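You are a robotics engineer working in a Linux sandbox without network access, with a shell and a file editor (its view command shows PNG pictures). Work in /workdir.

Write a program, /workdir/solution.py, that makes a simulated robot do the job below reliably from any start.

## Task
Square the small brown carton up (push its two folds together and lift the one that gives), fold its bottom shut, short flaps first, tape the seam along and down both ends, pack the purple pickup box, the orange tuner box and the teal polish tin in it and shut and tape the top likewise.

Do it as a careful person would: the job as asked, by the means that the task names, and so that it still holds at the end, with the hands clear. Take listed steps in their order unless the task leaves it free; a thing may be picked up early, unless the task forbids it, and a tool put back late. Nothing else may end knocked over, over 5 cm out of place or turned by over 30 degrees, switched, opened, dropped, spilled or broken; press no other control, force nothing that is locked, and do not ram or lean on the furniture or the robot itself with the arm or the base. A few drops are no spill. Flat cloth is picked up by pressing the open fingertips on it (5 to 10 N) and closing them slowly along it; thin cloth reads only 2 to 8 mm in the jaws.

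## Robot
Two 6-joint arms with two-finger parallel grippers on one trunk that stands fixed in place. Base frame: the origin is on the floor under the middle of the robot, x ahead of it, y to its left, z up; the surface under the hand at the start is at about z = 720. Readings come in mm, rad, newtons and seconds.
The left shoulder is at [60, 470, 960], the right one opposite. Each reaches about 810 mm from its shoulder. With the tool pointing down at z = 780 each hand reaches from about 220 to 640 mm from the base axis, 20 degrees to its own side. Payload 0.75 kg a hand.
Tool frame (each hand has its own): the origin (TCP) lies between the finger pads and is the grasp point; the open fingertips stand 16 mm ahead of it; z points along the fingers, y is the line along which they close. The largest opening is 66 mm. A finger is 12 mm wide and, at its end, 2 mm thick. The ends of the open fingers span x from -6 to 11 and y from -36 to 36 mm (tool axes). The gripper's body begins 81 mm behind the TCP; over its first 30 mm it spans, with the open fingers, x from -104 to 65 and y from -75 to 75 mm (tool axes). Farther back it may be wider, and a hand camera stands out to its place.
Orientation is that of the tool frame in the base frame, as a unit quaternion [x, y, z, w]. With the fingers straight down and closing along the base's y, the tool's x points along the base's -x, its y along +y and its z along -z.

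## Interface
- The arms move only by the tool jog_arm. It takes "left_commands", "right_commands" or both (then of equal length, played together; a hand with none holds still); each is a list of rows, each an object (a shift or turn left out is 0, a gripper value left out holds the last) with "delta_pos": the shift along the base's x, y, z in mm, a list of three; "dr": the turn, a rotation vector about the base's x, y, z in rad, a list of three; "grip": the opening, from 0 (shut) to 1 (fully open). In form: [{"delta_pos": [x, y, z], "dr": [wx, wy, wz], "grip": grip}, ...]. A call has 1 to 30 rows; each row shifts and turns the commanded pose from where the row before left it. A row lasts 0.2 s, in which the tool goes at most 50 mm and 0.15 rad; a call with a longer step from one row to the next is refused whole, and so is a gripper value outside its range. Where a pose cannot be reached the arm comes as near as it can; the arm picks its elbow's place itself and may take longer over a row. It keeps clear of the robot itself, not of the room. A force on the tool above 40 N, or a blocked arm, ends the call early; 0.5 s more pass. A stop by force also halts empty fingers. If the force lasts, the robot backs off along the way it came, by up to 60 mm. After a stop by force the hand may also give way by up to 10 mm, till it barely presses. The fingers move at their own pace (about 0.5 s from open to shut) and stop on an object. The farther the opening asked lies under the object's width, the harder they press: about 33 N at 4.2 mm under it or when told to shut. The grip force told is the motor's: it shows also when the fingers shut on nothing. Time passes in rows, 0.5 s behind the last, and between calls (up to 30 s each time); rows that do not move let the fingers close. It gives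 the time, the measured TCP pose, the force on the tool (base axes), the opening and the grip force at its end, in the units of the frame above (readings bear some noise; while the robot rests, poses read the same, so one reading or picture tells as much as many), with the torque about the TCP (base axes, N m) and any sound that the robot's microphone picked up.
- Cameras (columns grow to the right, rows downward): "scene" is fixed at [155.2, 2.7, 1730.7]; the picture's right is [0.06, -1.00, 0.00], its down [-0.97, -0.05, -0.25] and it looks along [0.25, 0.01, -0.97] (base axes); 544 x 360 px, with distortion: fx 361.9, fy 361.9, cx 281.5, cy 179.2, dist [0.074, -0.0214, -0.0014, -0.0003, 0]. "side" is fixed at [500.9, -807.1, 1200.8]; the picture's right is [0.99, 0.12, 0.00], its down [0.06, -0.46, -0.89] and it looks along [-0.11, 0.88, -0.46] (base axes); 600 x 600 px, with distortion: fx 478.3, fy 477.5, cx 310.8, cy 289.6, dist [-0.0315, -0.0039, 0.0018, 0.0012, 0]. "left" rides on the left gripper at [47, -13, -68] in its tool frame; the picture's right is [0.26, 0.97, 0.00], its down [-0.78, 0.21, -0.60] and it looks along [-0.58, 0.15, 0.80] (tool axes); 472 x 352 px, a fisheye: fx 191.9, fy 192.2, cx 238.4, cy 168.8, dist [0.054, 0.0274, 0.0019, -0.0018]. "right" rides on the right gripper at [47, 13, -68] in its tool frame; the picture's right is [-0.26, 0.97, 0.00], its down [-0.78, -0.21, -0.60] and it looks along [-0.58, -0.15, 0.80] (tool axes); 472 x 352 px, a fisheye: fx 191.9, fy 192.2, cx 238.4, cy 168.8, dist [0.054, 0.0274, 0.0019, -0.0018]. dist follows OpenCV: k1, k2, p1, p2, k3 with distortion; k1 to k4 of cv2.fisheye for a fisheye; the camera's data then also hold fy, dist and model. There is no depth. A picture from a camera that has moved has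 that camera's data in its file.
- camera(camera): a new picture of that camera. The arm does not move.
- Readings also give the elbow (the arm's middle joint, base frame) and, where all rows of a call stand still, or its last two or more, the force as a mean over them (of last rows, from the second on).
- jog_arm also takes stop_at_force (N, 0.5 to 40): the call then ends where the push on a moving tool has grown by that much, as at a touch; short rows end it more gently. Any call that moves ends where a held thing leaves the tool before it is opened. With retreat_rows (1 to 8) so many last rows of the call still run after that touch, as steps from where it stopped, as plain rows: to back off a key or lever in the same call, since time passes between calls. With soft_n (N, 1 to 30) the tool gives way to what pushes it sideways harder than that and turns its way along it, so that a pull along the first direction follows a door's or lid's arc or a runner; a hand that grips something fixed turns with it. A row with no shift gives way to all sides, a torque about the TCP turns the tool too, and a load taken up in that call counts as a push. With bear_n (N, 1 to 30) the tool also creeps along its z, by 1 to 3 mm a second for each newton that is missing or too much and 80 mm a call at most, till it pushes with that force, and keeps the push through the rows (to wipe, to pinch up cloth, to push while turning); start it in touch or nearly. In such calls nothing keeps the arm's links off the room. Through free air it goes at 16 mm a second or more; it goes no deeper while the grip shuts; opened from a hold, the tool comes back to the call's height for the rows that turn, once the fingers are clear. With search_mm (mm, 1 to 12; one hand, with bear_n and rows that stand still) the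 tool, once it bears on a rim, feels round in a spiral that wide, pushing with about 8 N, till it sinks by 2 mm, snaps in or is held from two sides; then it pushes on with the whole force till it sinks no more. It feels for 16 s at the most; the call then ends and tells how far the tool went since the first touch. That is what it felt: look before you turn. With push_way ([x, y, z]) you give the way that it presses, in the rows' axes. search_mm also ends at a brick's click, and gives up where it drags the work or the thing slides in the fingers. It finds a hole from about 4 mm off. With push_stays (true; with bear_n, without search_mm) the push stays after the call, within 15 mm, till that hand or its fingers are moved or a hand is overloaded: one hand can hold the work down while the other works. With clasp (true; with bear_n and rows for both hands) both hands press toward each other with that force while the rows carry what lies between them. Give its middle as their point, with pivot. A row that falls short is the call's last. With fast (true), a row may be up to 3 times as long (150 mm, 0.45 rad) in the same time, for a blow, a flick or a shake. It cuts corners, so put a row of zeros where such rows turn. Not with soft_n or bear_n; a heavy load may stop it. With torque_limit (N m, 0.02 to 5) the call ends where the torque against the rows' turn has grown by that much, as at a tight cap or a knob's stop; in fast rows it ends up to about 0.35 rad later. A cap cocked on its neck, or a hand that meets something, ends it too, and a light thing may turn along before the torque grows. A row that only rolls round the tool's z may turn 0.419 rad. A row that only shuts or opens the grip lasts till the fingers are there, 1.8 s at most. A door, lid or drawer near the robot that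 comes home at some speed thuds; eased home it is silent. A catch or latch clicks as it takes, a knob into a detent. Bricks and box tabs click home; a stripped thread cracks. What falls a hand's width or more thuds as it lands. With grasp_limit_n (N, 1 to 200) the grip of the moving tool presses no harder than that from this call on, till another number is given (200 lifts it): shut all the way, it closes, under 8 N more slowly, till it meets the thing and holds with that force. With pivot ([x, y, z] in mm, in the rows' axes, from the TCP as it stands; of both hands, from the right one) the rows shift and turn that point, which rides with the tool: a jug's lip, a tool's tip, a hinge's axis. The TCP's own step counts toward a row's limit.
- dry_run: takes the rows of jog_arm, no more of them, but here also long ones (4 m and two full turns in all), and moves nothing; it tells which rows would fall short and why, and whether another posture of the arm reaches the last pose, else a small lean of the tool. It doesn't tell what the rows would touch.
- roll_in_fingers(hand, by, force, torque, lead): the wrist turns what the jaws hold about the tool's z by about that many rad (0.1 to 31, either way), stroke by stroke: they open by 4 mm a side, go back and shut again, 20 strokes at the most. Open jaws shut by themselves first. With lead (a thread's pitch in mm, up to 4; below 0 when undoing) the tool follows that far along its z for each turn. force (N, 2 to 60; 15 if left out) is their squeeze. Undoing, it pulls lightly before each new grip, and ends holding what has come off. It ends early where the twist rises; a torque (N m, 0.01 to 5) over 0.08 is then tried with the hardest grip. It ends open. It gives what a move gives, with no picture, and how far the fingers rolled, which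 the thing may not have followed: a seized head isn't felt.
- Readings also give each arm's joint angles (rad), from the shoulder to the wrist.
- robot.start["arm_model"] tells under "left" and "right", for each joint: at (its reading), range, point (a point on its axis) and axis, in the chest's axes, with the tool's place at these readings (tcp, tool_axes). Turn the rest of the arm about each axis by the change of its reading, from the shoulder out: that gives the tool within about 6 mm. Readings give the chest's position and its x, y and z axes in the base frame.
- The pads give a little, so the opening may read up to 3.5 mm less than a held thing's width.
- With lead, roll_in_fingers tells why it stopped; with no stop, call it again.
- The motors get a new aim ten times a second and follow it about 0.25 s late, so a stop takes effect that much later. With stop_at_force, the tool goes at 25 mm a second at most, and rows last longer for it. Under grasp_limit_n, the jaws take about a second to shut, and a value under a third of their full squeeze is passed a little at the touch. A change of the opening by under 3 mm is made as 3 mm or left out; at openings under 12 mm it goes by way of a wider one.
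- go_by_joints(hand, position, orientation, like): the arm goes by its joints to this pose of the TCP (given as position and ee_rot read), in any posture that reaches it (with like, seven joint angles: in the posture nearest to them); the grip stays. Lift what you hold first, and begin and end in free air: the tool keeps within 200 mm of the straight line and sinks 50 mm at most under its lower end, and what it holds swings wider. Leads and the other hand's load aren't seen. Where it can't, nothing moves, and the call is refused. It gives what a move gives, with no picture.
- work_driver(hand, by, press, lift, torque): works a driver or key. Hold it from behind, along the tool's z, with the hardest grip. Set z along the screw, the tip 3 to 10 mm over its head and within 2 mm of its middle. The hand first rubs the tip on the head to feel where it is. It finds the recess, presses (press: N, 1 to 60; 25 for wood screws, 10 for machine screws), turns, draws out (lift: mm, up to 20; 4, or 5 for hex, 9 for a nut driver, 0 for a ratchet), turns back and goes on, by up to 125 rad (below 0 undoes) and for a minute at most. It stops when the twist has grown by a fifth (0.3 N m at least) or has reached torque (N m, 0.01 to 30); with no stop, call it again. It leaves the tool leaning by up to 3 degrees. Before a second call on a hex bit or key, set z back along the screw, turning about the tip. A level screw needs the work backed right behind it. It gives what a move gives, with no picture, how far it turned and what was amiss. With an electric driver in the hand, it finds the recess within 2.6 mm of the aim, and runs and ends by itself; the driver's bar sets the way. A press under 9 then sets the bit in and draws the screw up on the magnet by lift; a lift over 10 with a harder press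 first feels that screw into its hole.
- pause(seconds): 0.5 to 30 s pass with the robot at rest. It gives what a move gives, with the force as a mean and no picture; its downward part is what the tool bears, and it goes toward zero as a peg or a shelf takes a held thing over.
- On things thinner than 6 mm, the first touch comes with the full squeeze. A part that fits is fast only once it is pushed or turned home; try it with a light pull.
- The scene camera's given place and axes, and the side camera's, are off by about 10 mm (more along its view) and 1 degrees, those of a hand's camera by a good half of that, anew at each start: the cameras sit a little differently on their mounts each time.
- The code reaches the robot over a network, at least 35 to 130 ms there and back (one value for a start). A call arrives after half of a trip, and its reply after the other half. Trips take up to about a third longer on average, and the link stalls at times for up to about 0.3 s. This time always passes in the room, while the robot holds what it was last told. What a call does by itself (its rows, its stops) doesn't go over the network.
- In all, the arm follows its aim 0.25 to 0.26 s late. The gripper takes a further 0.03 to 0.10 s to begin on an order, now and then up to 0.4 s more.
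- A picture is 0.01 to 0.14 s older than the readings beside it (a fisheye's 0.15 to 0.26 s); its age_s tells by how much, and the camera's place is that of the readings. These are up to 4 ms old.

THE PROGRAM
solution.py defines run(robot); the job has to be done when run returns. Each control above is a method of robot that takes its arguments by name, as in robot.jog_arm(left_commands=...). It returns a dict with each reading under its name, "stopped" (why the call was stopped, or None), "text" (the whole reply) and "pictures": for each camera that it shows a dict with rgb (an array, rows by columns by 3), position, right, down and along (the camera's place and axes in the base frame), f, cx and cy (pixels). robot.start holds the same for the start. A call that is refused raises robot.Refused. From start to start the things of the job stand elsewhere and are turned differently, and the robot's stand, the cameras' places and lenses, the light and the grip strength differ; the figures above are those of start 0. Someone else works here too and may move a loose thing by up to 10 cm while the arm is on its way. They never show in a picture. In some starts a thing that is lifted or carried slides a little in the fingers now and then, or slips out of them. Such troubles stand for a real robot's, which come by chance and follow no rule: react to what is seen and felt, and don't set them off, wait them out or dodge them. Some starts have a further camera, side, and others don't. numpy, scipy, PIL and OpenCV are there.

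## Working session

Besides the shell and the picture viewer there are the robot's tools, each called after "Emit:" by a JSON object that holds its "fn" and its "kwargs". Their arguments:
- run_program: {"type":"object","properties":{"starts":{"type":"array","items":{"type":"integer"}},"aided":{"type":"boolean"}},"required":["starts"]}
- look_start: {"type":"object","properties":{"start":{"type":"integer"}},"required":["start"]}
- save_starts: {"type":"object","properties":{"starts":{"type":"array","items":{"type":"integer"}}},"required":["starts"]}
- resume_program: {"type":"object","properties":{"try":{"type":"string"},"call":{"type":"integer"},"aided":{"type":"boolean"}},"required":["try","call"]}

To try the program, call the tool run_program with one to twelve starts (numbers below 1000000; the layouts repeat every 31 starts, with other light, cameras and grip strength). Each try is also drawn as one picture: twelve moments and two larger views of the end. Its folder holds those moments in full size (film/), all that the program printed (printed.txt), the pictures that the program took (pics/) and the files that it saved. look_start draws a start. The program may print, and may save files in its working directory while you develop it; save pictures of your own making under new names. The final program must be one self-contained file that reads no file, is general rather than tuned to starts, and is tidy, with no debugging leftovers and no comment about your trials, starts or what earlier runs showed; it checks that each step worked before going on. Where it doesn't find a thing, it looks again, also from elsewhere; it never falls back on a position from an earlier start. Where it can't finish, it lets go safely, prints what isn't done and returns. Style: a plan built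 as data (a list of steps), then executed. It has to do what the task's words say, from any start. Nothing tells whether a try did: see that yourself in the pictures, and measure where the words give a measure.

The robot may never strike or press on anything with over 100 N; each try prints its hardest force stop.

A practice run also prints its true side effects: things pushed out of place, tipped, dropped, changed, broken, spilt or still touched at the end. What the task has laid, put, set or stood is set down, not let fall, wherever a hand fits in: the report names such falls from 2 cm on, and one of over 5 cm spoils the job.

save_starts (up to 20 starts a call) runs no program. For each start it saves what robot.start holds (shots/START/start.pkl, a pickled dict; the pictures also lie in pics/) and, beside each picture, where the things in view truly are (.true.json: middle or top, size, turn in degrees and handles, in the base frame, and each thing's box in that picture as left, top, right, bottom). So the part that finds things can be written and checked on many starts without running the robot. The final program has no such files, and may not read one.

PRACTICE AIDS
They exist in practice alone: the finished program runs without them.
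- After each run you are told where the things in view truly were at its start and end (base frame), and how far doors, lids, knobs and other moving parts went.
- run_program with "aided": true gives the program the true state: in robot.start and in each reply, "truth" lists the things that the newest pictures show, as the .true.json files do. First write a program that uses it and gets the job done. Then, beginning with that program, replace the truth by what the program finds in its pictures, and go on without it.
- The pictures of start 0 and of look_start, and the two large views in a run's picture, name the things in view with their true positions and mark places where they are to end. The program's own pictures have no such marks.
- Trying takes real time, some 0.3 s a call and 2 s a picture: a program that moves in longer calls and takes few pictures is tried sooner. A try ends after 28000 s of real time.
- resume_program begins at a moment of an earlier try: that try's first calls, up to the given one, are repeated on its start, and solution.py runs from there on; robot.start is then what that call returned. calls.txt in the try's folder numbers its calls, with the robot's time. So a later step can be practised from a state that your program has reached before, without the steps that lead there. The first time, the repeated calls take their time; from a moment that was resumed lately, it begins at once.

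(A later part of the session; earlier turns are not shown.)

```bash
cd /workdir && ls && wc -l src/*.py && awk '$1>=885&&$1<=945' runs/102_start3088/log.txt | cut -c1-260
```

```text
__pycache__
b.sh
bak_src_082
bak_src_083
bak_src_087
bak_src_093
bak_src_094
bak_src_096
bak_src_099
bak_src_100
build.sh
dev
final.sh
mk.sh
pics
runs
shots
sol_096.py
solution.py
src
src_bak_063
start0
tools
view
    90 src/a_geometry.py
   382 src/b_arm.py
   256 src/c_vision.py
   278 src/d_things.py
   289 src/e_sight.py
   238 src/f_job.py
   297 src/g_square.py
   234 src/h_flaps.py
   351 src/i_tape.py
   261 src/j_pack.py
   112 src/k_fallen.py
    90 src/y_plan.py
   136 src/z_dev.py
  3014 total
885 (144 8 53 0 0 2) R[149 -1 7] L52 t2 y1 in [15 1 6] [0 1 -1] e[-5 2 -3] f[-4 -4 -4] o22 C[399 -162] d-52 
887  look gun m1.39 n0 roller err [5 2 -4] [1 0 1]
889 (144 -16 53 0 0 -1) R[155 -6 -13] L53 t2 y1 in [14 2 6] [0 0 -1] e[1 0 0] f[-4 -3 -4] o22 C[399 -162] d-52 
890 (116 -16 54 0 0 1) R[126 -7 -17] L55 t3 y1 in [15 1 6] [0 0 -1] e[-1 -2 -4] f[4 4 -5] o22 C[399 -162] d-52 
891 (120 -16 54 -3 0 3) R[120 0 -5] L58 t5 y-2 in [14 2 6] [0 0 -2] e[0 0 -3] f[1 -3 -4] o22 C[399 -162] d-52 
892  ! heard: rip
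892 (120 -16 54 -4 0 3) R[115 2 5] L62 t7 y-4 in [14 1 6] [0 1 -2] e[-4 2 4] f[9 2 -3] o22 C[399 -162] d-52 
893 (120 -16 54 -8 0 7) R[85 0 21] L68 t11 y-1 in [14 1 6] [1 -2 -2] e[-29 0 9] f[3 -2 -4] o22 C[399 -162] d-52 
894  ! heard: snap
894 (120 -35 54 -8 1 11) R[78 -5 13] L71 t12 y2 in [14 1 6] [2 -5 -1] e[-35 0 13] f[-1 -4 -2] o22 C[399 -162] d-52 
894 tape the top: the roller is not where it should be on the carton
894 TROUBLE [('tape', 2409), ('tape_second_half', 2351), ('lay', 2324), ('roll', 2290)] [(555, 'purple pickup box'), (686, 'purple pickup box'), (686, 'orange tuner box'), (686, 'teal polish tin'), (794, 'purple pickup box'), (794, 'teal polish tin')]
899  l e[1 5 0] f[2 0 20] o0 r e[19 -10 -5] f[-3 -2 -2] o22 C[399 -162 772] d-52 th87 B[90 0 90 0]
901 (np.float64(66) np.float64(9) 45) R[76 -27 11] L46 t5 y7 in [13 0 4] [2 -6 -1] e[-3 -3 -4] f[3 3 -4] o22 C[399 -162] d-52 
902 (np.float64(66) 60 20) R[78 -27 60] L19 t7 y4 in [14 0 4] [2 -6 -1] e[-1 -3 -5] f[3 2 -4] o22 C[399 -162] d-52 
905  ! left hand out of reach, approached as far as the arm can: row 1 (row 1: joint 2 at its end (1 is at the shoulder); short by 23.0 mm and 0.035 rad)
905 letting go: a pose was out of reach
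907  ! left hand out of reach, approached as far as the arm can: row 1 (row 1: joint 2 at its end (1 is at the shoulder); short by 23.0 mm and 0.035 rad)
907 letting go: a pose was out of reach
909 (np.float64(69) np.float64(52) np.float64(20)) R[82 -26 53] L20 t7 y4 in [14 0 4] [2 -5 -1] e[0 -3 -5] f[-1 -3 -4] o22 C[399 -162] d-52 
910 (np.float64(69) 60 20) R[82 -27 60] L19 t7 y4 in [14 0 4] [2 -5 0] e[1 -4 -6] f[0 0 -5] o22 C[399 -162] d-52 
911  ! left hand out of reach, approached as far as the arm can: row 1 (row 1: joint 2 at its end (1 is at the shoulder); short by 22.0 mm and 0.035 rad)
911 letting go: a pose was out of reach
912  ! left hand out of reach, approached as far as the arm can: row 1 (row 1: joint 2 at its end (1 is at the shoulder); short by 20.0 mm and 0.035 rad)
912 tape the top: a pose was out of reach
912 TROUBLE [('find_carton', 2843), ('park', 1392), ('go', 1387), ('swing', 466)] [(555, 'purple pickup box'), (686, 'purple pickup box'), (686, 'orange tuner box'), (686, 'teal polish tin'), (794, 'purple pickup box'), (794, 'teal polish tin')]
917  l e[0 0 0] f[-1 1 1] r e[-2 -1 -5] f[0 2 -6] o22 C[399 -162 772] d-52 th87 B[90 0 90 0]
919  ! left hand out of reach, approached as far as the arm can: row 1 (row 1: joint 2 at its end (1 is at the shoulder); short by 21.0 mm and 0.035 rad)
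919 letting go: a pose was out of reach
921 (np.float64(71) np.float64(54) np.float64(20)) R[84 -28 55] L20 t7 y5 in [14 0 4] [2 -5 -1] e[0 -5 -5] f[-1 -2 -4] o22 C[399 -162] d-52 
922 (np.float64(71) 60 20) R[85 -28 60] L19 t7 y4 in [14 0 4] [2 -5 -1] e[0 -5 -6] f[0 2 -7] o22 C[399 -162] d-52 
923  ! left hand out of reach, approached as far as the arm can: row 1 (row 1: joint 2 at its end (1 is at the shoulder); short by 18.0 mm and 0.035 rad)
923 letting go: a pose was out of reach
925 (np.float64(72) np.float64(55) np.float64(20)) R[86 -27 57] L20 t7 y4 in [14 0 4] [2 -5 -1] e[2 -5 -5] f[-1 -3 -5] o22 C[399 -162] d-52 
926 (np.float64(72) 60 20) R[85 -27 61] L20 t7 y5 in [14 -1 4] [2 -5 0] e[1 -4 -5] f[1 0 -6] o22 C[399 -162] d-52 
927  ! left hand out of reach, approached as far as the arm can: row 1 (row 1: joint 2 at its end (1 is at the shoulder); short by 16.0 mm and 0.035 rad)
927 letting go: a pose was out of reach
928  ! left hand out of reach, approached as far as the arm can: row 1 (row 1: joint 2 at its end (1 is at the shoulder); short by 13.0 mm and 0.017 rad)
928 tape the top: a pose was out of reach
928 TROUBLE [('find_carton', 2843), ('park', 1392), ('go', 1387), ('swing', 466)] [(555, 'purple pickup box'), (686, 'purple pickup box'), (686, 'orange tuner box'), (686, 'teal polish tin'), (794, 'purple pickup box'), (794, 'teal polish tin')]
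933  l e[0 0 0] f[0 1 1] r e[-3 1 -4] f[-1 2 -6] o22 C[399 -162 772] d-52 th87 B[90 0 90 0]
935  ! left hand out of reach, approached as far as the arm can: row 1 (row 1: the arm is stretched; short by 8.0 mm and 0.017 rad)
936  ! left hand out of reach, approached as far as the arm can: row 1 (row 1: the arm is stretched; short by 7.0 mm and 0.017 rad)
938 left off C[399 -162 772] d-52 th87 B[90 0 90 0]
942 over home R[-347 -74 -86] L19 t24 y-38 in [17 2 7] [1 -3 -1] e[1 1 -1] f[2 -4 -5] o22 C[399 -162] d-52 
```

```bash
cd /workdir && cat src/b_arm.py
```

```text
# ---------------------------------------------------------------------------------------------------------------------
# The arms: kinematics, bulk and motion. Poses are true ones, with the errors of the joints' zeros taken out.
# ---------------------------------------------------------------------------------------------------------------------
UPPER_ARM, FOREARM, WRIST, ELBOW_SET = 305.9, 300.0, 199.8, 0.1965
LOWEST, HIGHEST = vec(-3.0, -1.76, 0.09, -3.0, -1.78, -3.0), vec(3.0, 1.168, 3.05, 3.0, 2.145, 3.0)
STIFFNESS = vec(75, 265, 227, 40, 120, 11) * 1000
FRICTION = np.radians([0.2, 0.73, 0.5, 0.2, 0.2, 0.2])
JAWS = 66.0
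TIP, TIP_LOW, TIP_HIGH = vec(2.5, 0, 16), vec(9, 0, 16), vec(-4, 0, 16)
PLATE = Box(vec(-60, 0, 777), np.eye(3), vec(480, 1300, 114))


class Trouble(Exception):
    """A step went wrong in a way that a fresh attempt may mend."""


@dataclass
class Pose:
    """A pose of the tool, with the opening in mm and the force that it is to exert at a point of the tool."""
    p: np.ndarray
    R: np.ndarray
    gap: float = None
    force: np.ndarray = (0, 0, 0)
    contact: np.ndarray = (0, 0, 0)

    @classmethod
    def touching(cls, point, R, contact=TIP, gap=None, force=(0, 0, 0)):
        return cls(point - R @ contact, R, gap, force, contact)

    def __add__(self, shift):
        return replace(self, p=self.p + shift)

    def back(self, distance):
        return self + -self.R[:, 2] * distance

    def point(self, local=None):
        return self.p + self.R @ (self.contact if local is None else local)

    def toward(self, other, share):
        """The pose so far along the straight way of the other's point of contact."""
        a, b = self.point(other.contact), other.point()
        return Pose.touching(a + (b - a) * share, rotation(turn_between(self.R, other.R) * share) @ self.R, other.contact,
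                             other.gap, np.multiply(self.force, 1 - share) + np.multiply(other.force, share))

    def turned(self, axis, angle, about):
        return replace(self, p=about + turn(axis, angle) @ (self.p - about), R=turn(axis, angle) @ self.R)


def in_step(paths, speed, spin):
    """Each hand's poses row by row, so that all reach their next pose together. The first pose is where it stands."""
    rows = {hand: path[:1] for hand, path in paths.items()}
    for i in range(1, max(map(len, paths.values()))):
        legs = {hand: (rows[hand][-1], path[min(i, len(path) - 1)]) for hand, path in paths.items()}
        seconds = max(max(norm(b.p - a.p) / speed, norm(turn_between(a.R, b.R)) / spin,
                          norm(np.subtract(b.force, a.force)) * 2 / speed) for a, b in legs.values())
        count = max(1, int(np.ceil(seconds / 0.2 - 0.01)))
        for hand, (a, b) in legs.items():
            rows[hand] += [a.toward(b, share) for share in np.arange(1, count + 1) / count]
    return rows


def jog_rows(poses):
    return [{'delta_pos': (b.p - a.p).tolist(), 'dr': np.radians(turn_between(a.R, b.R)).tolist(),
             **({} if b.gap is None else {'grip': float(np.clip(b.gap / JAWS, 0, 1))})} for a, b in zip(poses, poses[1:])]


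def spin(axis, angles):
    """Matrices of turns, in radians, about the y axis (1) or the z axis (2)."""
    i, j = (axis + 1) % 3, (axis + 2) % 3
    m = np.zeros(np.shape(angles) + (3, 3))
    m[..., axis, axis], m[..., i, i], m[..., j, j] = 1, np.cos(angles), np.cos(angles)
    m[..., j, i], m[..., i, j] = np.sin(angles), -np.sin(angles)
    return m


def gripper_parts(gap, side):
    """Corner points, in the tool's axes, of the fingers, the rail, the two cameras and the motor."""
    def block(xs, ys, zs):
        return list(product(xs, ys, zs))

    fingers = [sum((block((2.5 - w, 2.5 + w), (s * gap / 2, s * (gap / 2 + t)), [z])
                    for z, w, t in ((16, 6.5, 2), (-17, 17, 12), (-50, 28, 22), (-81, 28, 30))), []) for s in (1, -1)]
    mount = [(x, y, z) for x, z in ((-101, -96), (-63, -113), (-111, -117), (-73, -140), (-30, -140)) for y in (-22, 22)]
    return [np.array(part, float) for part in (
        *fingers, block((-35, 35), (-75, -25, 25, 75), (-81, -111)), mount,
        block((29, 65), (-13 * side - 18, -13 * side + 18), (-50, -86)), block((-32, 32), (-35, 35), (-125, -170)))]


class Hand:
    def __init__(self, name):
        self.name, self.side = name, 1 if name == 'left' else -1
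        self.shoulder = vec(60, 470 * self.side, 960)
        self.zero_error, self.mount_error, self.bias, self.sag = np.zeros(6), np.zeros(6), np.zeros(3), np.zeros(3)
        self.reading = self.at = self.joints = self.force = self.gap = None
        self.goal = self.sent = self.aim = self.lag = None
        self.holds = self.held = self.source = None

    def read(self, reply):
        def value(key):
            return np.array(reply[f'{self.name}_{key}'], float)

        self.reading = Pose(value('position'), Rotation.from_quat(value('ee_rot')).as_matrix())
        self.joints = value('joint angles')[[0, 1, 3, 4, 5, 6]] + self.zero_error
        self.force, self.gap = value('ft_force'), float(value('opening'))
        true, told = self.pose(self.joints), self.pose(self.joints - self.zero_error)
        self.at = Pose(self.reading.p + true.p - told.p - self.bias, true.R @ told.R.T @ self.reading.R)

    def halt(self, sent=None):
        """Go on from where the hand stands, after a move that did not run to its end."""
        self.goal, self.sent, self.aim, self.lag = self.at, sent or self.reading, self.joints, np.zeros(6)

    def touch_between(self, start, end):
        """Go on from a touch on the way between two commanded poses."""
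        way = unit(end.p - start.p)
        self.halt(Pose(start.p + way * ((self.reading.p - start.p) @ way), end.R))
        self.sag = self.sag - way * min(0, self.sag @ way)

    @property
    def miss(self):
        """How far the point of contact lies from where it was sent."""
        return self.at.point(self.goal.contact) - self.goal.point()

    @property
    def load(self):
        return self.held.boxes() if self.held else []

    def learn(self, error):
        """Take the readings to be off by so much more, as a touch or a look has shown."""
        self.bias, self.at, self.goal = self.bias + error, self.at + -error, self.goal + -error

    def links(self, q):
        """Elbow, wrist, TCP and the axes of forearm, wrist and tool at the joint angles."""
        base = spin(2, -self.side * q[..., 0])
        elbow = self.shoulder + (base @ spin(1, q[..., 1] + ELBOW_SET))[..., 2] * UPPER_ARM
        forearm = base @ spin(1, q[..., 1] + q[..., 2])
        wrist, rolled = elbow + forearm[..., 2] * FOREARM, forearm @ spin(2, -self.side * q[..., 3])
        tool = rolled @ spin(1, q[..., 4]) @ spin(2, -self.side * q[..., 5])
        return elbow, wrist, wrist + tool[..., 2] * WRIST, forearm, rolled, tool

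    def pose(self, q):
        links = self.links(q)
        return Pose(links[2], links[5])

    def span(self, pose):
        """How far the wrist is from the shoulder. Near its full stretch of 606 mm the arm grows slack."""
        return norm(pose.back(WRIST).p - self.shoulder)

    def solve(self, places, axes, flipped):
        """Joint angles for a run of poses, with the wrist bent one way or the other, and the reach left over in mm."""
        w = places - axes[..., 2] * WRIST - self.shoulder
        toward, span = np.arctan2(w[:, 1], w[:, 0]), norm(w)
        bend = np.arccos(np.clip((span ** 2 - UPPER_ARM ** 2 - FOREARM ** 2) / (2 * UPPER_ARM * FOREARM), -1, 0.995))
        lift = np.arctan2(norm(w[:, :2]), w[:, 2]) - np.arctan2(FOREARM * np.sin(bend), UPPER_ARM + FOREARM * np.cos(bend))
        m = (spin(2, toward) @ spin(1, lift + bend)).transpose(0, 2, 1) @ axes
        s = -1 if flipped else 1
        q = np.column_stack([-self.side * toward, lift - ELBOW_SET, bend + ELBOW_SET,
                             -self.side * np.arctan2(s * m[:, 1, 2], s * m[:, 0, 2]),
                             s * np.arccos(np.clip(m[:, 2, 2], -1, 1)),
                             -self.side * np.arctan2(s * m[:, 2, 1], -s * m[:, 2, 0])])
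        return np.unwrap(q, axis=0), 600 - span

    def joints_near(self, pose, near):
        options = [self.solve(pose.p[None], pose.R[None], flipped)[0][0] for flipped in (False, True)]
        return min((near + wrap(q - near, 2 * np.pi) for q in options), key=lambda q: np.abs(q - near).sum())

    def track(self, poses, flipped):
        """The joint angles along the poses, and the least room that they leave to a joint's end or a wild swing."""
        q, spare = self.solve(np.array([pose.p for pose in poses]), np.array([pose.R for pose in poses]), flipped)
        told = q - self.zero_error
        jump = np.abs(np.diff(q, axis=0, prepend=q[:1])).max()
        return q, min((told - LOWEST).min(), (HIGHEST - told).min(), spare.min() / 100, 0.7 - jump)

    def bulk(self, q, gap=JAWS):
        """Points on the gripper, its load and the forearm for each row of joint angles, and how thick each is."""
        elbow, wrist, tcp, _, _, tool = self.links(q)
        local = np.concatenate(gripper_parts(gap, self.side) + [box.corners() for box in self.load])
        arm = [wrist + (elbow - wrist) * share for share in np.linspace(0, 1, 6)]
        points = np.concatenate([tcp[:, None] + local @ tool.transpose(0, 2, 1), np.stack(arm, 1)], 1)
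        return points, np.r_[np.zeros(len(local)), np.full(6, 42)]

    def clearance(self, q, boxes, gap=JAWS):
        """How near the arm comes to any of the boxes, for each row of joint angles."""
        points, thick = self.bulk(q, gap)
        return np.min([(box.distance(points) - thick).min(1) for box in [PLATE, *boxes]], axis=0)

    def boxes(self, q=None):
        """The gripper, its load and the forearm as obstacles for the other arm."""
        elbow, wrist, tcp, forearm, _, tool = self.links(self.joints if q is None else q)
        parts = [Box((part.max(0) + part.min(0)) / 2, np.eye(3), np.ptp(part, axis=0))
                 for part in gripper_parts(20 if self.held else JAWS, self.side)]
        return [Box(tcp + tool @ box.middle, tool @ box.axes, box.size) for box in parts + self.load] + [
            Box((elbow + wrist) / 2, forearm, vec(80, 80, FOREARM + 80))]

    def give(self, q, goal):
        """How far the soft joints yield to the goal's force and to the weight of the load."""
        elbow, wrist, _, forearm, rolled, tool = self.links(q)
        axes = [-self.side * Z, forearm[:, 1], forearm[:, 1],
                -self.side * forearm[:, 2], rolled[:, 1], -self.side * tool[:, 2]]
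        pivots = np.array([self.shoulder, self.shoulder, elbow, wrist, wrist, wrist])
        moments = np.cross(goal.point() - pivots, goal.force)
        if self.held:
            moments += np.cross(goal.point(self.held.middle) - pivots, Z * self.held.weight)
        return (moments * axes).sum(1) / STIFFNESS

    def commands(self, goals):
        """What to ask for so that the arm passes through the goals with their forces, despite softness and friction."""
        q, asked = self.joints, []
        for goal in goals:
            q = self.joints_near(goal + (self.bias + self.sag), q)
            aim = q + self.give(q, goal)
            self.goal, self.aim, self.lag = goal, aim, np.clip(self.lag + 8 * (aim - self.aim), -FRICTION, FRICTION)
            told = aim + self.lag - self.zero_error
            asked.append(replace(self.pose(told + np.clip(told.clip(LOWEST, HIGHEST) - told, -0.06, 0.06)), gap=goal.gap))
        return asked


class Rig:
    """Both arms. Moves take a dict from a hand to a pose or a list of poses."""

    def __init__(self, robot):
        self.robot, self.left, self.right = robot, Hand('left'), Hand('right')
        self.hands, self.reply, self.sounds = (self.left, self.right), robot.start, ''
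        for hand in self.hands:
            hand.read(robot.start)
            hand.halt()

    def other(self, hand):
        return self.right if hand is self.left else self.left

    def call(self, name, **arguments):
        reply = getattr(self.robot, name)(**arguments)
        if 'left_position' in reply:
            self.reply = reply
            for hand in self.hands:
                hand.read(reply)
        self.sounds += ' '.join(re.findall(r'heard: (.*)', reply['text']))
        return reply

    def wait(self, seconds):
        self.call('pause', seconds=seconds)

    def send(self, commands, **options):
        """Play commanded poses, a row each. True if a wanted touch has ended them."""
        rows = in_step({hand: [hand.sent, *poses] for hand, poses in commands.items()}, 245, 42)
        for first in range(0, len(rows[next(iter(rows))]) - 1, 30):
            reply = self.call('jog_arm', **options, **{
                f'{hand.name}_commands': jog_rows(poses[first:first + 31]) for hand, poses in rows.items()})
            stopped = reply['stopped'] or ''
            touched = re.search(r'row (\d+).*as was asked', stopped)
            brushed = re.search(r'row (\d+) \((\w+) hand.*left the tool', stopped)
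            shorts = re.findall(r'(\w+) hand out of reach.*?row (\d+).*?short by (\S+) mm and (\S+) rad', reply['text'])
            if touched:
                for hand, poses in rows.items():
                    hand.touch_between(*poses[first + int(touched[1]) - 1:][:2])
                return True
            if brushed and not getattr(self, brushed[2]).holds:
                for hand in rows:
                    hand.sent = hand.reading
                return self.send({hand: poses[first + int(brushed[1]):] for hand, poses in rows.items()}, **options)
            if stopped:
                for hand in self.hands:
                    hand.halt()
                raise Trouble(stopped)
            if shorts:
                rest = {hand: poses[first + int(shorts[0][1]) - 1:] for hand, poses in rows.items()}
                missing = {getattr(self, name): (float(mm), np.degrees(float(rad))) for name, _, mm, rad in shorts}
                return self.fall_short(rest, missing, options)
            for hand, poses in rows.items():
                hand.sent = poses[first:first + 31][-1]
        return False

    def fall_short(self, rows, missing, options):
        """The way to the second pose has ended so many mm and degrees early. Go on with the rest, if that is little."""
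        for hand, (start, end, *rest) in rows.items():
            mm, degrees = missing.get(hand, (0, 0))
            whole = norm(end.p - start.p) + 2 * norm(turn_between(start.R, end.R))
            hand.sent = end.toward(start, min(1, (mm + 2 * degrees) / max(whole, 1)))
            if hand in missing and not rest:
                hand.goal = replace(hand.goal, p=hand.at.p, R=hand.at.R)
        if any(mm > 12 or degrees > 3.5 for mm, degrees in missing.values()):
            for hand in rows:
                hand.halt(hand.sent)
            raise Trouble('a pose was out of reach')
        return self.send({hand: poses[2:] for hand, poses in rows.items()}, **options)

    def move(self, goals, speed=150, spin=35, **options):
        paths = {hand: [hand.goal, *(poses if isinstance(poses, list) else [poses])] for hand, poses in goals.items()}
        return self.send({hand: hand.commands(rows[1:]) for hand, rows in in_step(paths, speed, spin).items()}, **options)

    def shift(self, shifts, **options):
        goals = {hand: replace(hand.goal + by, gap=None, force=(0, 0, 0)) for hand, by in shifts.items()}
        return self.move(goals, **options)

    def grip(self, gaps, **options):
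        self.send({hand: [replace(hand.sent, gap=gap)] for hand, gap in gaps.items()}, **options)

    def let_go(self, hand, gap):
        hand.holds = hand.held = None
        self.grip({hand: gap})

    def settle(self, goals, within=2.0, rounds=2, **options):
        """Move, then take up the sag that the readings show."""
        self.move(goals, **options)
        for _ in range(rounds):
            off = {hand: replace(hand.goal, gap=None) for hand in goals if norm(hand.miss) > within}
            if not off:
                break
            for hand in off:
                hand.sag = np.clip(hand.sag - hand.miss, -30, 30)
            self.move(off)

    def release(self, *hands):
        """Stop pushing, and stay where the hands are."""
        for hand in hands:
            hand.sag = np.zeros(3)
        self.move({hand: hand.at for hand in hands}, speed=60)

    def touch(self, hand, way, expected, beyond=12, force=3):
        """Feel along the way for something that should lie so far ahead. A stop well short of it is only friction."""
        start = hand.at.p
        for _ in range(3):
            self.shift({hand: way * 2.5}, speed=12)
            if not self.shift({hand: way * (expected + beyond - (hand.at.p - start) @ way)}, speed=12, stop_at_force=force):
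                return False
            if (hand.at.p - start) @ way > expected - 8:
                break
            force += 1.5
        return True

    def feel(self, hand, pose, way=-Z):
        """Move on till the hand touches as it would in the pose, and learn from that where it is."""
        if not self.touch(hand, way, (pose.p - hand.at.p) @ way):
            raise Trouble(f'the {hand.name} hand does not touch where it should')
        hand.learn(way * ((hand.at.p - pose.p) @ way))

    def routes(self, hand, goal, boxes):
        """Ways by the joints to the goal's joint angles, with the shoulder drawn back more or less, the best first."""
        boxes, found = [*boxes, *self.other(hand).boxes(), Box(vec(500, 0, TABLE - 50), np.eye(3), vec(2e3, 3e3, 100))], []
        for lifts in product((0, 0.14, 0.3, 0.5), repeat=2):
            stops = [q - vec(0, lift, 0, 0, 0, 0) for q, lift in zip((hand.joints, goal), lifts)]
            legs = [np.linspace(a, b, int(np.abs(b - a).max() / 0.09) + 2)
                    for a, b in zip([hand.joints, *stops], [*stops, goal])]
            room = hand.clearance(np.concatenate(legs), boxes)
            gone = np.cumsum(np.abs(np.diff(np.concatenate(legs), axis=0, prepend=[hand.joints])).max(1))
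            wanted = np.minimum(np.minimum(room[0] - 4 + gone * 60, room[-1] - 4 + (gone[-1] - gone) * 60), 40)
            flips = stops[0][4] * stops[1][4] < 0
            fault = max(0, (wanted - room).max(), flips * (70 - hand.clearance(legs[1], boxes).min()) / 2)
            found.append((fault + 4 * sum(lifts), fault, flips, legs))
        return [route[1:] for route in sorted(found, key=lambda route: route[0])]

    def by_joints(self, hand, joints):
        """Leave the way to the robot. False if it finds none."""
        told = joints - hand.zero_error
        pose = hand.pose(told)
        try:
            reply = self.call('go_by_joints', hand=hand.name, like=np.insert(told, 2, 0).tolist(),
                              position=pose.p.tolist(), orientation=Rotation.from_matrix(pose.R).as_quat().tolist())
        except self.robot.Refused:
            return False
        hand.halt(None if reply['stopped'] else pose)
        if reply['stopped']:
            raise Trouble(reply['stopped'])
        return True

    def swing(self, hand, goal, boxes, gap=None, speed=220):
        """Go through free air to the goal's joint angles."""
        hand.learn(-hand.bias)
        hand.sag, hand.goal = np.zeros(3), hand.at
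        for fault, flips, legs in self.routes(hand, goal, boxes)[:6]:
            if fault > 28:
                break
            out, across, back = [[replace(hand.pose(q), gap=gap) for q in leg[1:]] for leg in legs]
            if not flips:
                self.move({hand: out + across + back}, speed, 40)
                return
            self.move({hand: out}, speed, 40)
            if self.by_joints(hand, legs[1][-1]):
                self.move({hand: back}, speed, 40)
                return
        raise Trouble(f'the {hand.name} arm finds no free way')
```

```bash
cd /workdir && cat src/f_job.py src/y_plan.py
```

```text
# ---------------------------------------------------------------------------------------------------------------------
# What is known of the bench, and the moves and looks that all steps share
# ---------------------------------------------------------------------------------------------------------------------
PARK = (285, 552, 1090, 20, 10, 0)
LOOKOUTS = [(450, 200, 920, -80, 50, 160), (280, -30, 940, 10, 25, -5), (330, 100, 970, -30, 20, 0),
            (420, 220, 920, -125, 35, -35), (270, -30, 930, 20, 50, -130), (260, 290, 920, -80, 30, -25)]


def posture(hand, row):
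    """Joint angles for a row of x, y, z, azimuth, tilt and roll of the left hand; mirrored for the right one."""
    x, y, z, toward, tilt, roll = row
    return hand.track([Pose(vec(x, y * hand.side, z), aim(toward * hand.side, tilt, roll * hand.side))], False)[0][0]


def lack(have, ample):
    """A cost that is 0 where there is ample room and 1 where there is none."""
    return max(0.0, 1 - have / ample) ** 2


def strain(hand, poses, boxes):
    """The cost of following the poses past the boxes, and the joint angles to begin with."""
    options, steps = [], in_step({hand: poses}, 200, 50)[hand]
    hardest = int(np.argmax([norm(pose.force) for pose in steps]))
    for flipped in (False, True):
        q, room = hand.track(steps, flipped)
        cost = lack(room, 0.2) + 0.02 * (flipped != (hand.joints[4] < 0))
        if cost < 30:
            stretch = norm(hand.pose(q[hardest] + hand.give(q[hardest], steps[hardest])).p - hand.pose(q[hardest]).p)
            cost += lack(62 - stretch, 12) + lack(hand.clearance(q, boxes, max(pose.gap or 0 for pose in poses)).min(), 25)
        options.append((cost, q[0]))
    return min(options, key=lambda option: option[0])


def room_for(thing, boxes):
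    """How far the thing keeps off the boxes, seen from above."""
    corners = np.array([box.corners() for box in thing.boxes()])[:, BOX_EDGES]
    points = corners[:, :, :1] + (corners[:, :, 1:] - corners[:, :, :1]) * np.linspace(0, 1, 5)[:, None]
    return min(replace(box, size=box.size + Z * 400).distance(points).min() for box in boxes)


def descend(cost, values, steps):
    """Values near the given ones at which the cost is low, by trying ever shorter steps along each of them."""
    values = np.array(values, float)
    best = cost(values)
    for size in (1, 0.5, 0.25):
        for _ in range(6):
            tries = [values + step * size for step in np.concatenate([np.diag(steps), -np.diag(steps)])]
            costs = [cost(attempt) for attempt in tries]
            if min(costs) >= best:
                break
            best, values = min(costs), tries[int(np.argmin(costs))]
    return best, values


def minimise(cost, *ranges):
    """The least cost and its values, from the best few points of a grid."""
    starts = sorted(product(*ranges), key=cost)[:3]
    return min((descend(cost, start, [(r[1] - r[0]) / 2 for r in ranges]) for start in starts), key=lambda found: found[0])


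class Job(Rig):
    def __init__(self, robot):
        super().__init__(robot)
        self.errors = {name: np.zeros(6) for name in ('scene', 'side') if name in robot.start['pictures']}
        self.things, self.leaflet, self.calibrated = {}, [], False
        self.gun_home, self.gun_left, self.gun_astray = None, None, False
        self.work, self.creased, self.doubted, self.packed = None, set(), [], {}

    @property
    def carton(self):
        return self.things['carton']

    def resting(self, *but):
        """The things that no hand holds."""
        return [thing for name, thing in self.things.items() if name not in (*but, self.left.holds, self.right.holds)]

    def obstacles(self, *but):
        return self.leaflet + [box for thing in self.resting(*but) for box in thing.boxes()]

    def views(self, *hands, fixed=None):
        """New pictures from the hands' cameras and from those that stand still."""
        if hands:
            self.wait(0.5)
        return [view_of(self.call('camera', camera=name)['pictures'][name], name, self.hands, self.errors.get(name))
                for name in [*(self.errors if fixed is None else fixed), *(hand.name for hand in hands)]]

    def go(self, hand, joints, gap=JAWS):
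        """Go through free air to the joint angles, round the carton rather than between its flaps."""
        hulls = [thing.hull() for thing in self.resting() if isinstance(thing, Carton)]
        self.swing(hand, joints, self.obstacles() + hulls, gap)

    def park(self, *hands):
        for hand in hands or self.hands:
            if np.abs(posture(hand, PARK) - hand.joints).max() > 0.15:
                self.go(hand, posture(hand, PARK))

    def reach(self, hand, poses, *touched):
        """Go to the first pose in a posture from which the hand can follow the rest."""
        cost, q = strain(hand, poses, self.obstacles(*touched))
        if cost > 2.5:
            raise Trouble(f'the {hand.name} hand has no room for its next move')
        self.go(hand, q, poses[0].gap)

    def grasp(self, hand, what, least, most, force=200):
        """Shut the fingers. If they do not find a thing of the right width, open them again before the hand moves."""
        opening = hand.gap
        self.grip({hand: 0}, grasp_limit_n=force)
        if not least < hand.gap < most:
            if not hand.holds:
                self.grip({hand: opening})
            raise Trouble(f'the {what} is not between the fingers')
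        hand.holds = what

    def effort(self, paths, *touched):
        boxes = self.obstacles(*touched)
        return sum(strain(hand, poses, boxes)[0] for hand, poses in paths.items())

    def both(self, pairs):
        """Paths for the two hands from pairs of poses."""
        return {hand: list(poses) for hand, poses in zip(self.hands, zip(*pairs))}

    def look(self, name, views, guesses=(), radius=0, angle=0):
        """Bring a thing's place up to date, searching so far round the guesses. False if it is not seen there."""
        guesses = list(guesses or [self.things[name]])
        if radius:
            afar, yaws = [view for view in views if not view.hand], np.arange(-angle, angle + 1, 3)
            peaks = [peak for guess in guesses for peak in sweep(guess, afar, radius, yaws)]
            guesses = guesses[:1] + [guess for _, guess in sorted(peaks, key=lambda peak: -peak[0])[:5]]
        (found,), result = best_fit(guesses, views, self.resting(name, 'board'))
        seen = result.match > (0.4 if name == 'carton' and self.calibrated else 0.3) and result.count > 12
        if seen:
            self.things[name] = found
        self.noted(name, found, result)
        return seen

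    def see(self, name, *guesses):
        """Find a thing again, with the hands out of the way."""
        self.park()
        views = self.views()
        if not any(self.look(name, views, guesses, radius, angle) for radius, angle in ((39, 15), (126, 36), (220, 90))):
            raise Trouble(f'the {name} is not where or as it should be')
        return self.things[name]

    def check(self, name, *hands):
        """A last look at a thing from the hands that are about to touch it."""
        before = self.things[name]
        if not self.look(name, self.views(*hands)) or norm(self.things[name].middle - before.middle) > 20:
            raise Trouble(f'the {name} has moved')
        return self.things[name]

    def check_closely(self, name, hand):
        """A last look at a box or the tin. A poor match stops the hand, but only once at the same place."""
        before = self.things[name]
        found, match = fit_close(before, *self.views(hand, fixed=()))
        log('  close', name, '%.2f' % match, (found.middle - before.middle).round())
        if match < 0.85 and all(norm(place - before.middle) > 10 for place in self.doubted):
            self.doubted.append(before.middle)
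            raise Trouble(f'the {name} has moved')
        self.things[name] = found
        return found

    def find(self, name, thing, around, radius):
        """Look for a thing that lies flat: with the hands parked, then from elsewhere, and at last farther round."""
        def all_views():
            self.park()
            yield self.views(self.right if name == 'gun' else self.left)
            for hand, row in product(self.hands, LOOKOUTS[1:3]):
                self.park(self.other(hand))
                self.go(hand, posture(hand, row))
                yield self.views(hand, fixed=())

        tried = []
        for views in all_views():
            if self.spot_in(views, name, thing, around, radius):
                return
            tried.append(views)
        if not any(self.spot_in(views, name, thing, around, 2.5 * radius) for views in tried):
            raise Trouble(f'the {name} is not to be seen')

    def find_again(self, name):
        """Find a box, the tin or the gun near its last place, on the board or beside it."""
        self.find(name, self.things[name], self.things[name].middle, 170)
        thing, (board,) = self.things[name], self.things['board'].boxes()
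        if name in goods():
            raised = board.distance(at_height(thing.middle, board.middle[2])) < 0
            self.things[name] = replace(thing, middle=thing.laid().middle + Z * board.size[2] * raised)
            self.park()
            self.look(name, self.views(self.left))
        return self.things[name]

    def masked(self, view, name):
        """The view without the other things, which might be taken for the named one."""
        view = copy(view)
        view.usable = view.usable.copy()
        for box in self.obstacles(name, 'board', *(goods() if name == 'board' else ())):
            view.leave_out(box.corners(), 0)
        return view

    def spot_in(self, views, name, thing, around, radius):
        """Whether the thing shows by its colours in any of the views from above, and then by its edges in all of them."""
        guesses = [guess for view in views if view.name != 'side'
                   for guess in spot(thing, self.masked(view, name), around, radius)]
        return bool(guesses) and self.look(name, views, guesses)


def survey(job):
    """Find all things, and learn from them where the cameras and the fingertips truly are."""
    job.things.clear()
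    job.park()
    fixed = job.views()
    job.leaflet = find_leaflet(fixed[0])
    wanted = [('carton', flat_carton(), vec(400, -150, 0), 280), ('board', order_board(), vec(420, 200, 0), 280),
              *((name, thing, vec(420, 200, 0), 330) for name, thing in goods().items())]
    for name, *search in wanted:
        if not job.spot_in(fixed[:1], name, *search):
            job.find(name, *search)
            job.park()
    views = list(fixed)
    for hand in job.hands:
        for row in LOOKOUTS:
            job.go(hand, posture(hand, row))
            views += job.views(hand, fixed=())
        job.park(hand)
    marks = ['carton', 'board', 'purple box', 'orange box']
    fitted, offs = calibrate([job.things[name] for name in marks], views, job.hands)
    if fixed[0] not in offs or min(sum(view.hand is hand for view in offs) for hand in job.hands) < 4:
        raise Trouble('the pictures do not agree with each other')
    job.errors = {view.name: offs[view] for view in fixed if view in offs}
    job.things.update(zip(marks, fitted))
    job.calibrated = True
    views = job.views()
    for name, *search in wanted:
        if name not in marks or not job.look(name, views):
            job.find(name, *search)
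    job.find('gun', Gun(vec(0, 0, TABLE + 29), np.eye(3)), vec(420, -470, 0), 240)
    job.gun_home = job.gun_left = job.things['gun']


# ---------------------------------------------------------------------------------------------------------------------
# The plan
# ---------------------------------------------------------------------------------------------------------------------
ATTEMPTS = 5
PLAN = [
    ('look round and calibrate', survey),
    ('square the carton up', square_up),
    ('stand it on end', stand_up),
    ('fold the short bottom flaps', fold_short_flaps),
    ('fold the long bottom flaps', fold_long_flaps),
    ('tape the bottom', tape),
    ('leave the gun where it was', straighten_gun),
    ('turn the carton over', turn_over),
    ('pack the purple box', pack, 'purple box'),
    ('pack the orange box', pack, 'orange box'),
    ('pack the tin', pack, 'tin'),
    ('fold the short top flaps', fold_short_flaps),
    ('fold the long top flaps', fold_long_flaps),
    ('tape the top', tape),
    ('leave the gun where it was', straighten_gun),
]


def let_go_safely(job):
    """Put down what the hands hold, and draw them back the way their fingers point."""
    job.release(job.right)
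    if job.right.holds == 'gun' and job.right.held and job.right.gap > 10:
        lift_off(job)
        put_gun_back(job)
    job.release(job.left)
    for hand in sorted(job.hands, key=lambda hand: bool(hand.held)):
        name = hand.holds
        job.gun_astray |= name == 'gun'
        if hand.held and hand.gap < 10:
            job.things[name] = hand.held.carried(hand.at).laid()
            job.let_go(hand, JAWS)
        elif hand.held:
            high = max(hand.at.p[2], CARRYING)
            job.move({hand: [replace(pose, p=at_height(pose.p, high)) for pose in (hand.at, hand.source)]}, speed=100)
            set_down(job, hand, name, hand.source)
        elif name:
            job.let_go(hand, min(JAWS, hand.gap + 30))
        if hand.clearance(hand.joints[None], job.obstacles())[0] < 25:
            job.move({hand: [hand.goal.back(60), hand.goal.back(60) + Z * 50]}, speed=60)
        job.park(hand)


def find_carton(job):
    """Find the carton again, however far it stands open or its upper flaps are folded."""
    carton = job.carton
    shapes = [carton.sheared(shear) for shear in SHEARS] if carton.lying else [
        carton.bent(long, short, long, short) for long, short in ((0, 0), (0, 25), (0, 62), (25, 86), (52, 87))]
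    job.park()
    views = job.views()
    places = [place for shape in [carton, *shapes] for _, place in sweep(shape, views, 90, np.arange(-30, 31, 3), 2)]
    if not job.look('carton', views, [carton, *places]):
        job.see('carton', carton, *shapes)


def attempt(job, what, do, *arguments):
    """Do a step, and after any trouble look afresh and try again. False if it cannot be done."""
    for number in range(ATTEMPTS):
        try:
            if number and 'carton' in job.things:
                find_carton(job)
            if job.gun_astray:
                recover_gun(job)
            do(job, *arguments)
            return True
        except Exception as trouble:
            print(f'{what}: {trouble}')
            job.noted_trouble(trouble)
        for _ in range(3):
            try:
                let_go_safely(job)
                break
            except Exception as trouble:
                print(f'letting go: {trouble}')
    return False


def run(robot):
    job = Job(robot)
    for number, step in enumerate(PLAN):
        if not attempt(job, *step):
            print('Not done: ' + '; '.join(what for what, *_ in PLAN[number:]))
            return
    print('The carton is packed, shut and taped.')
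```

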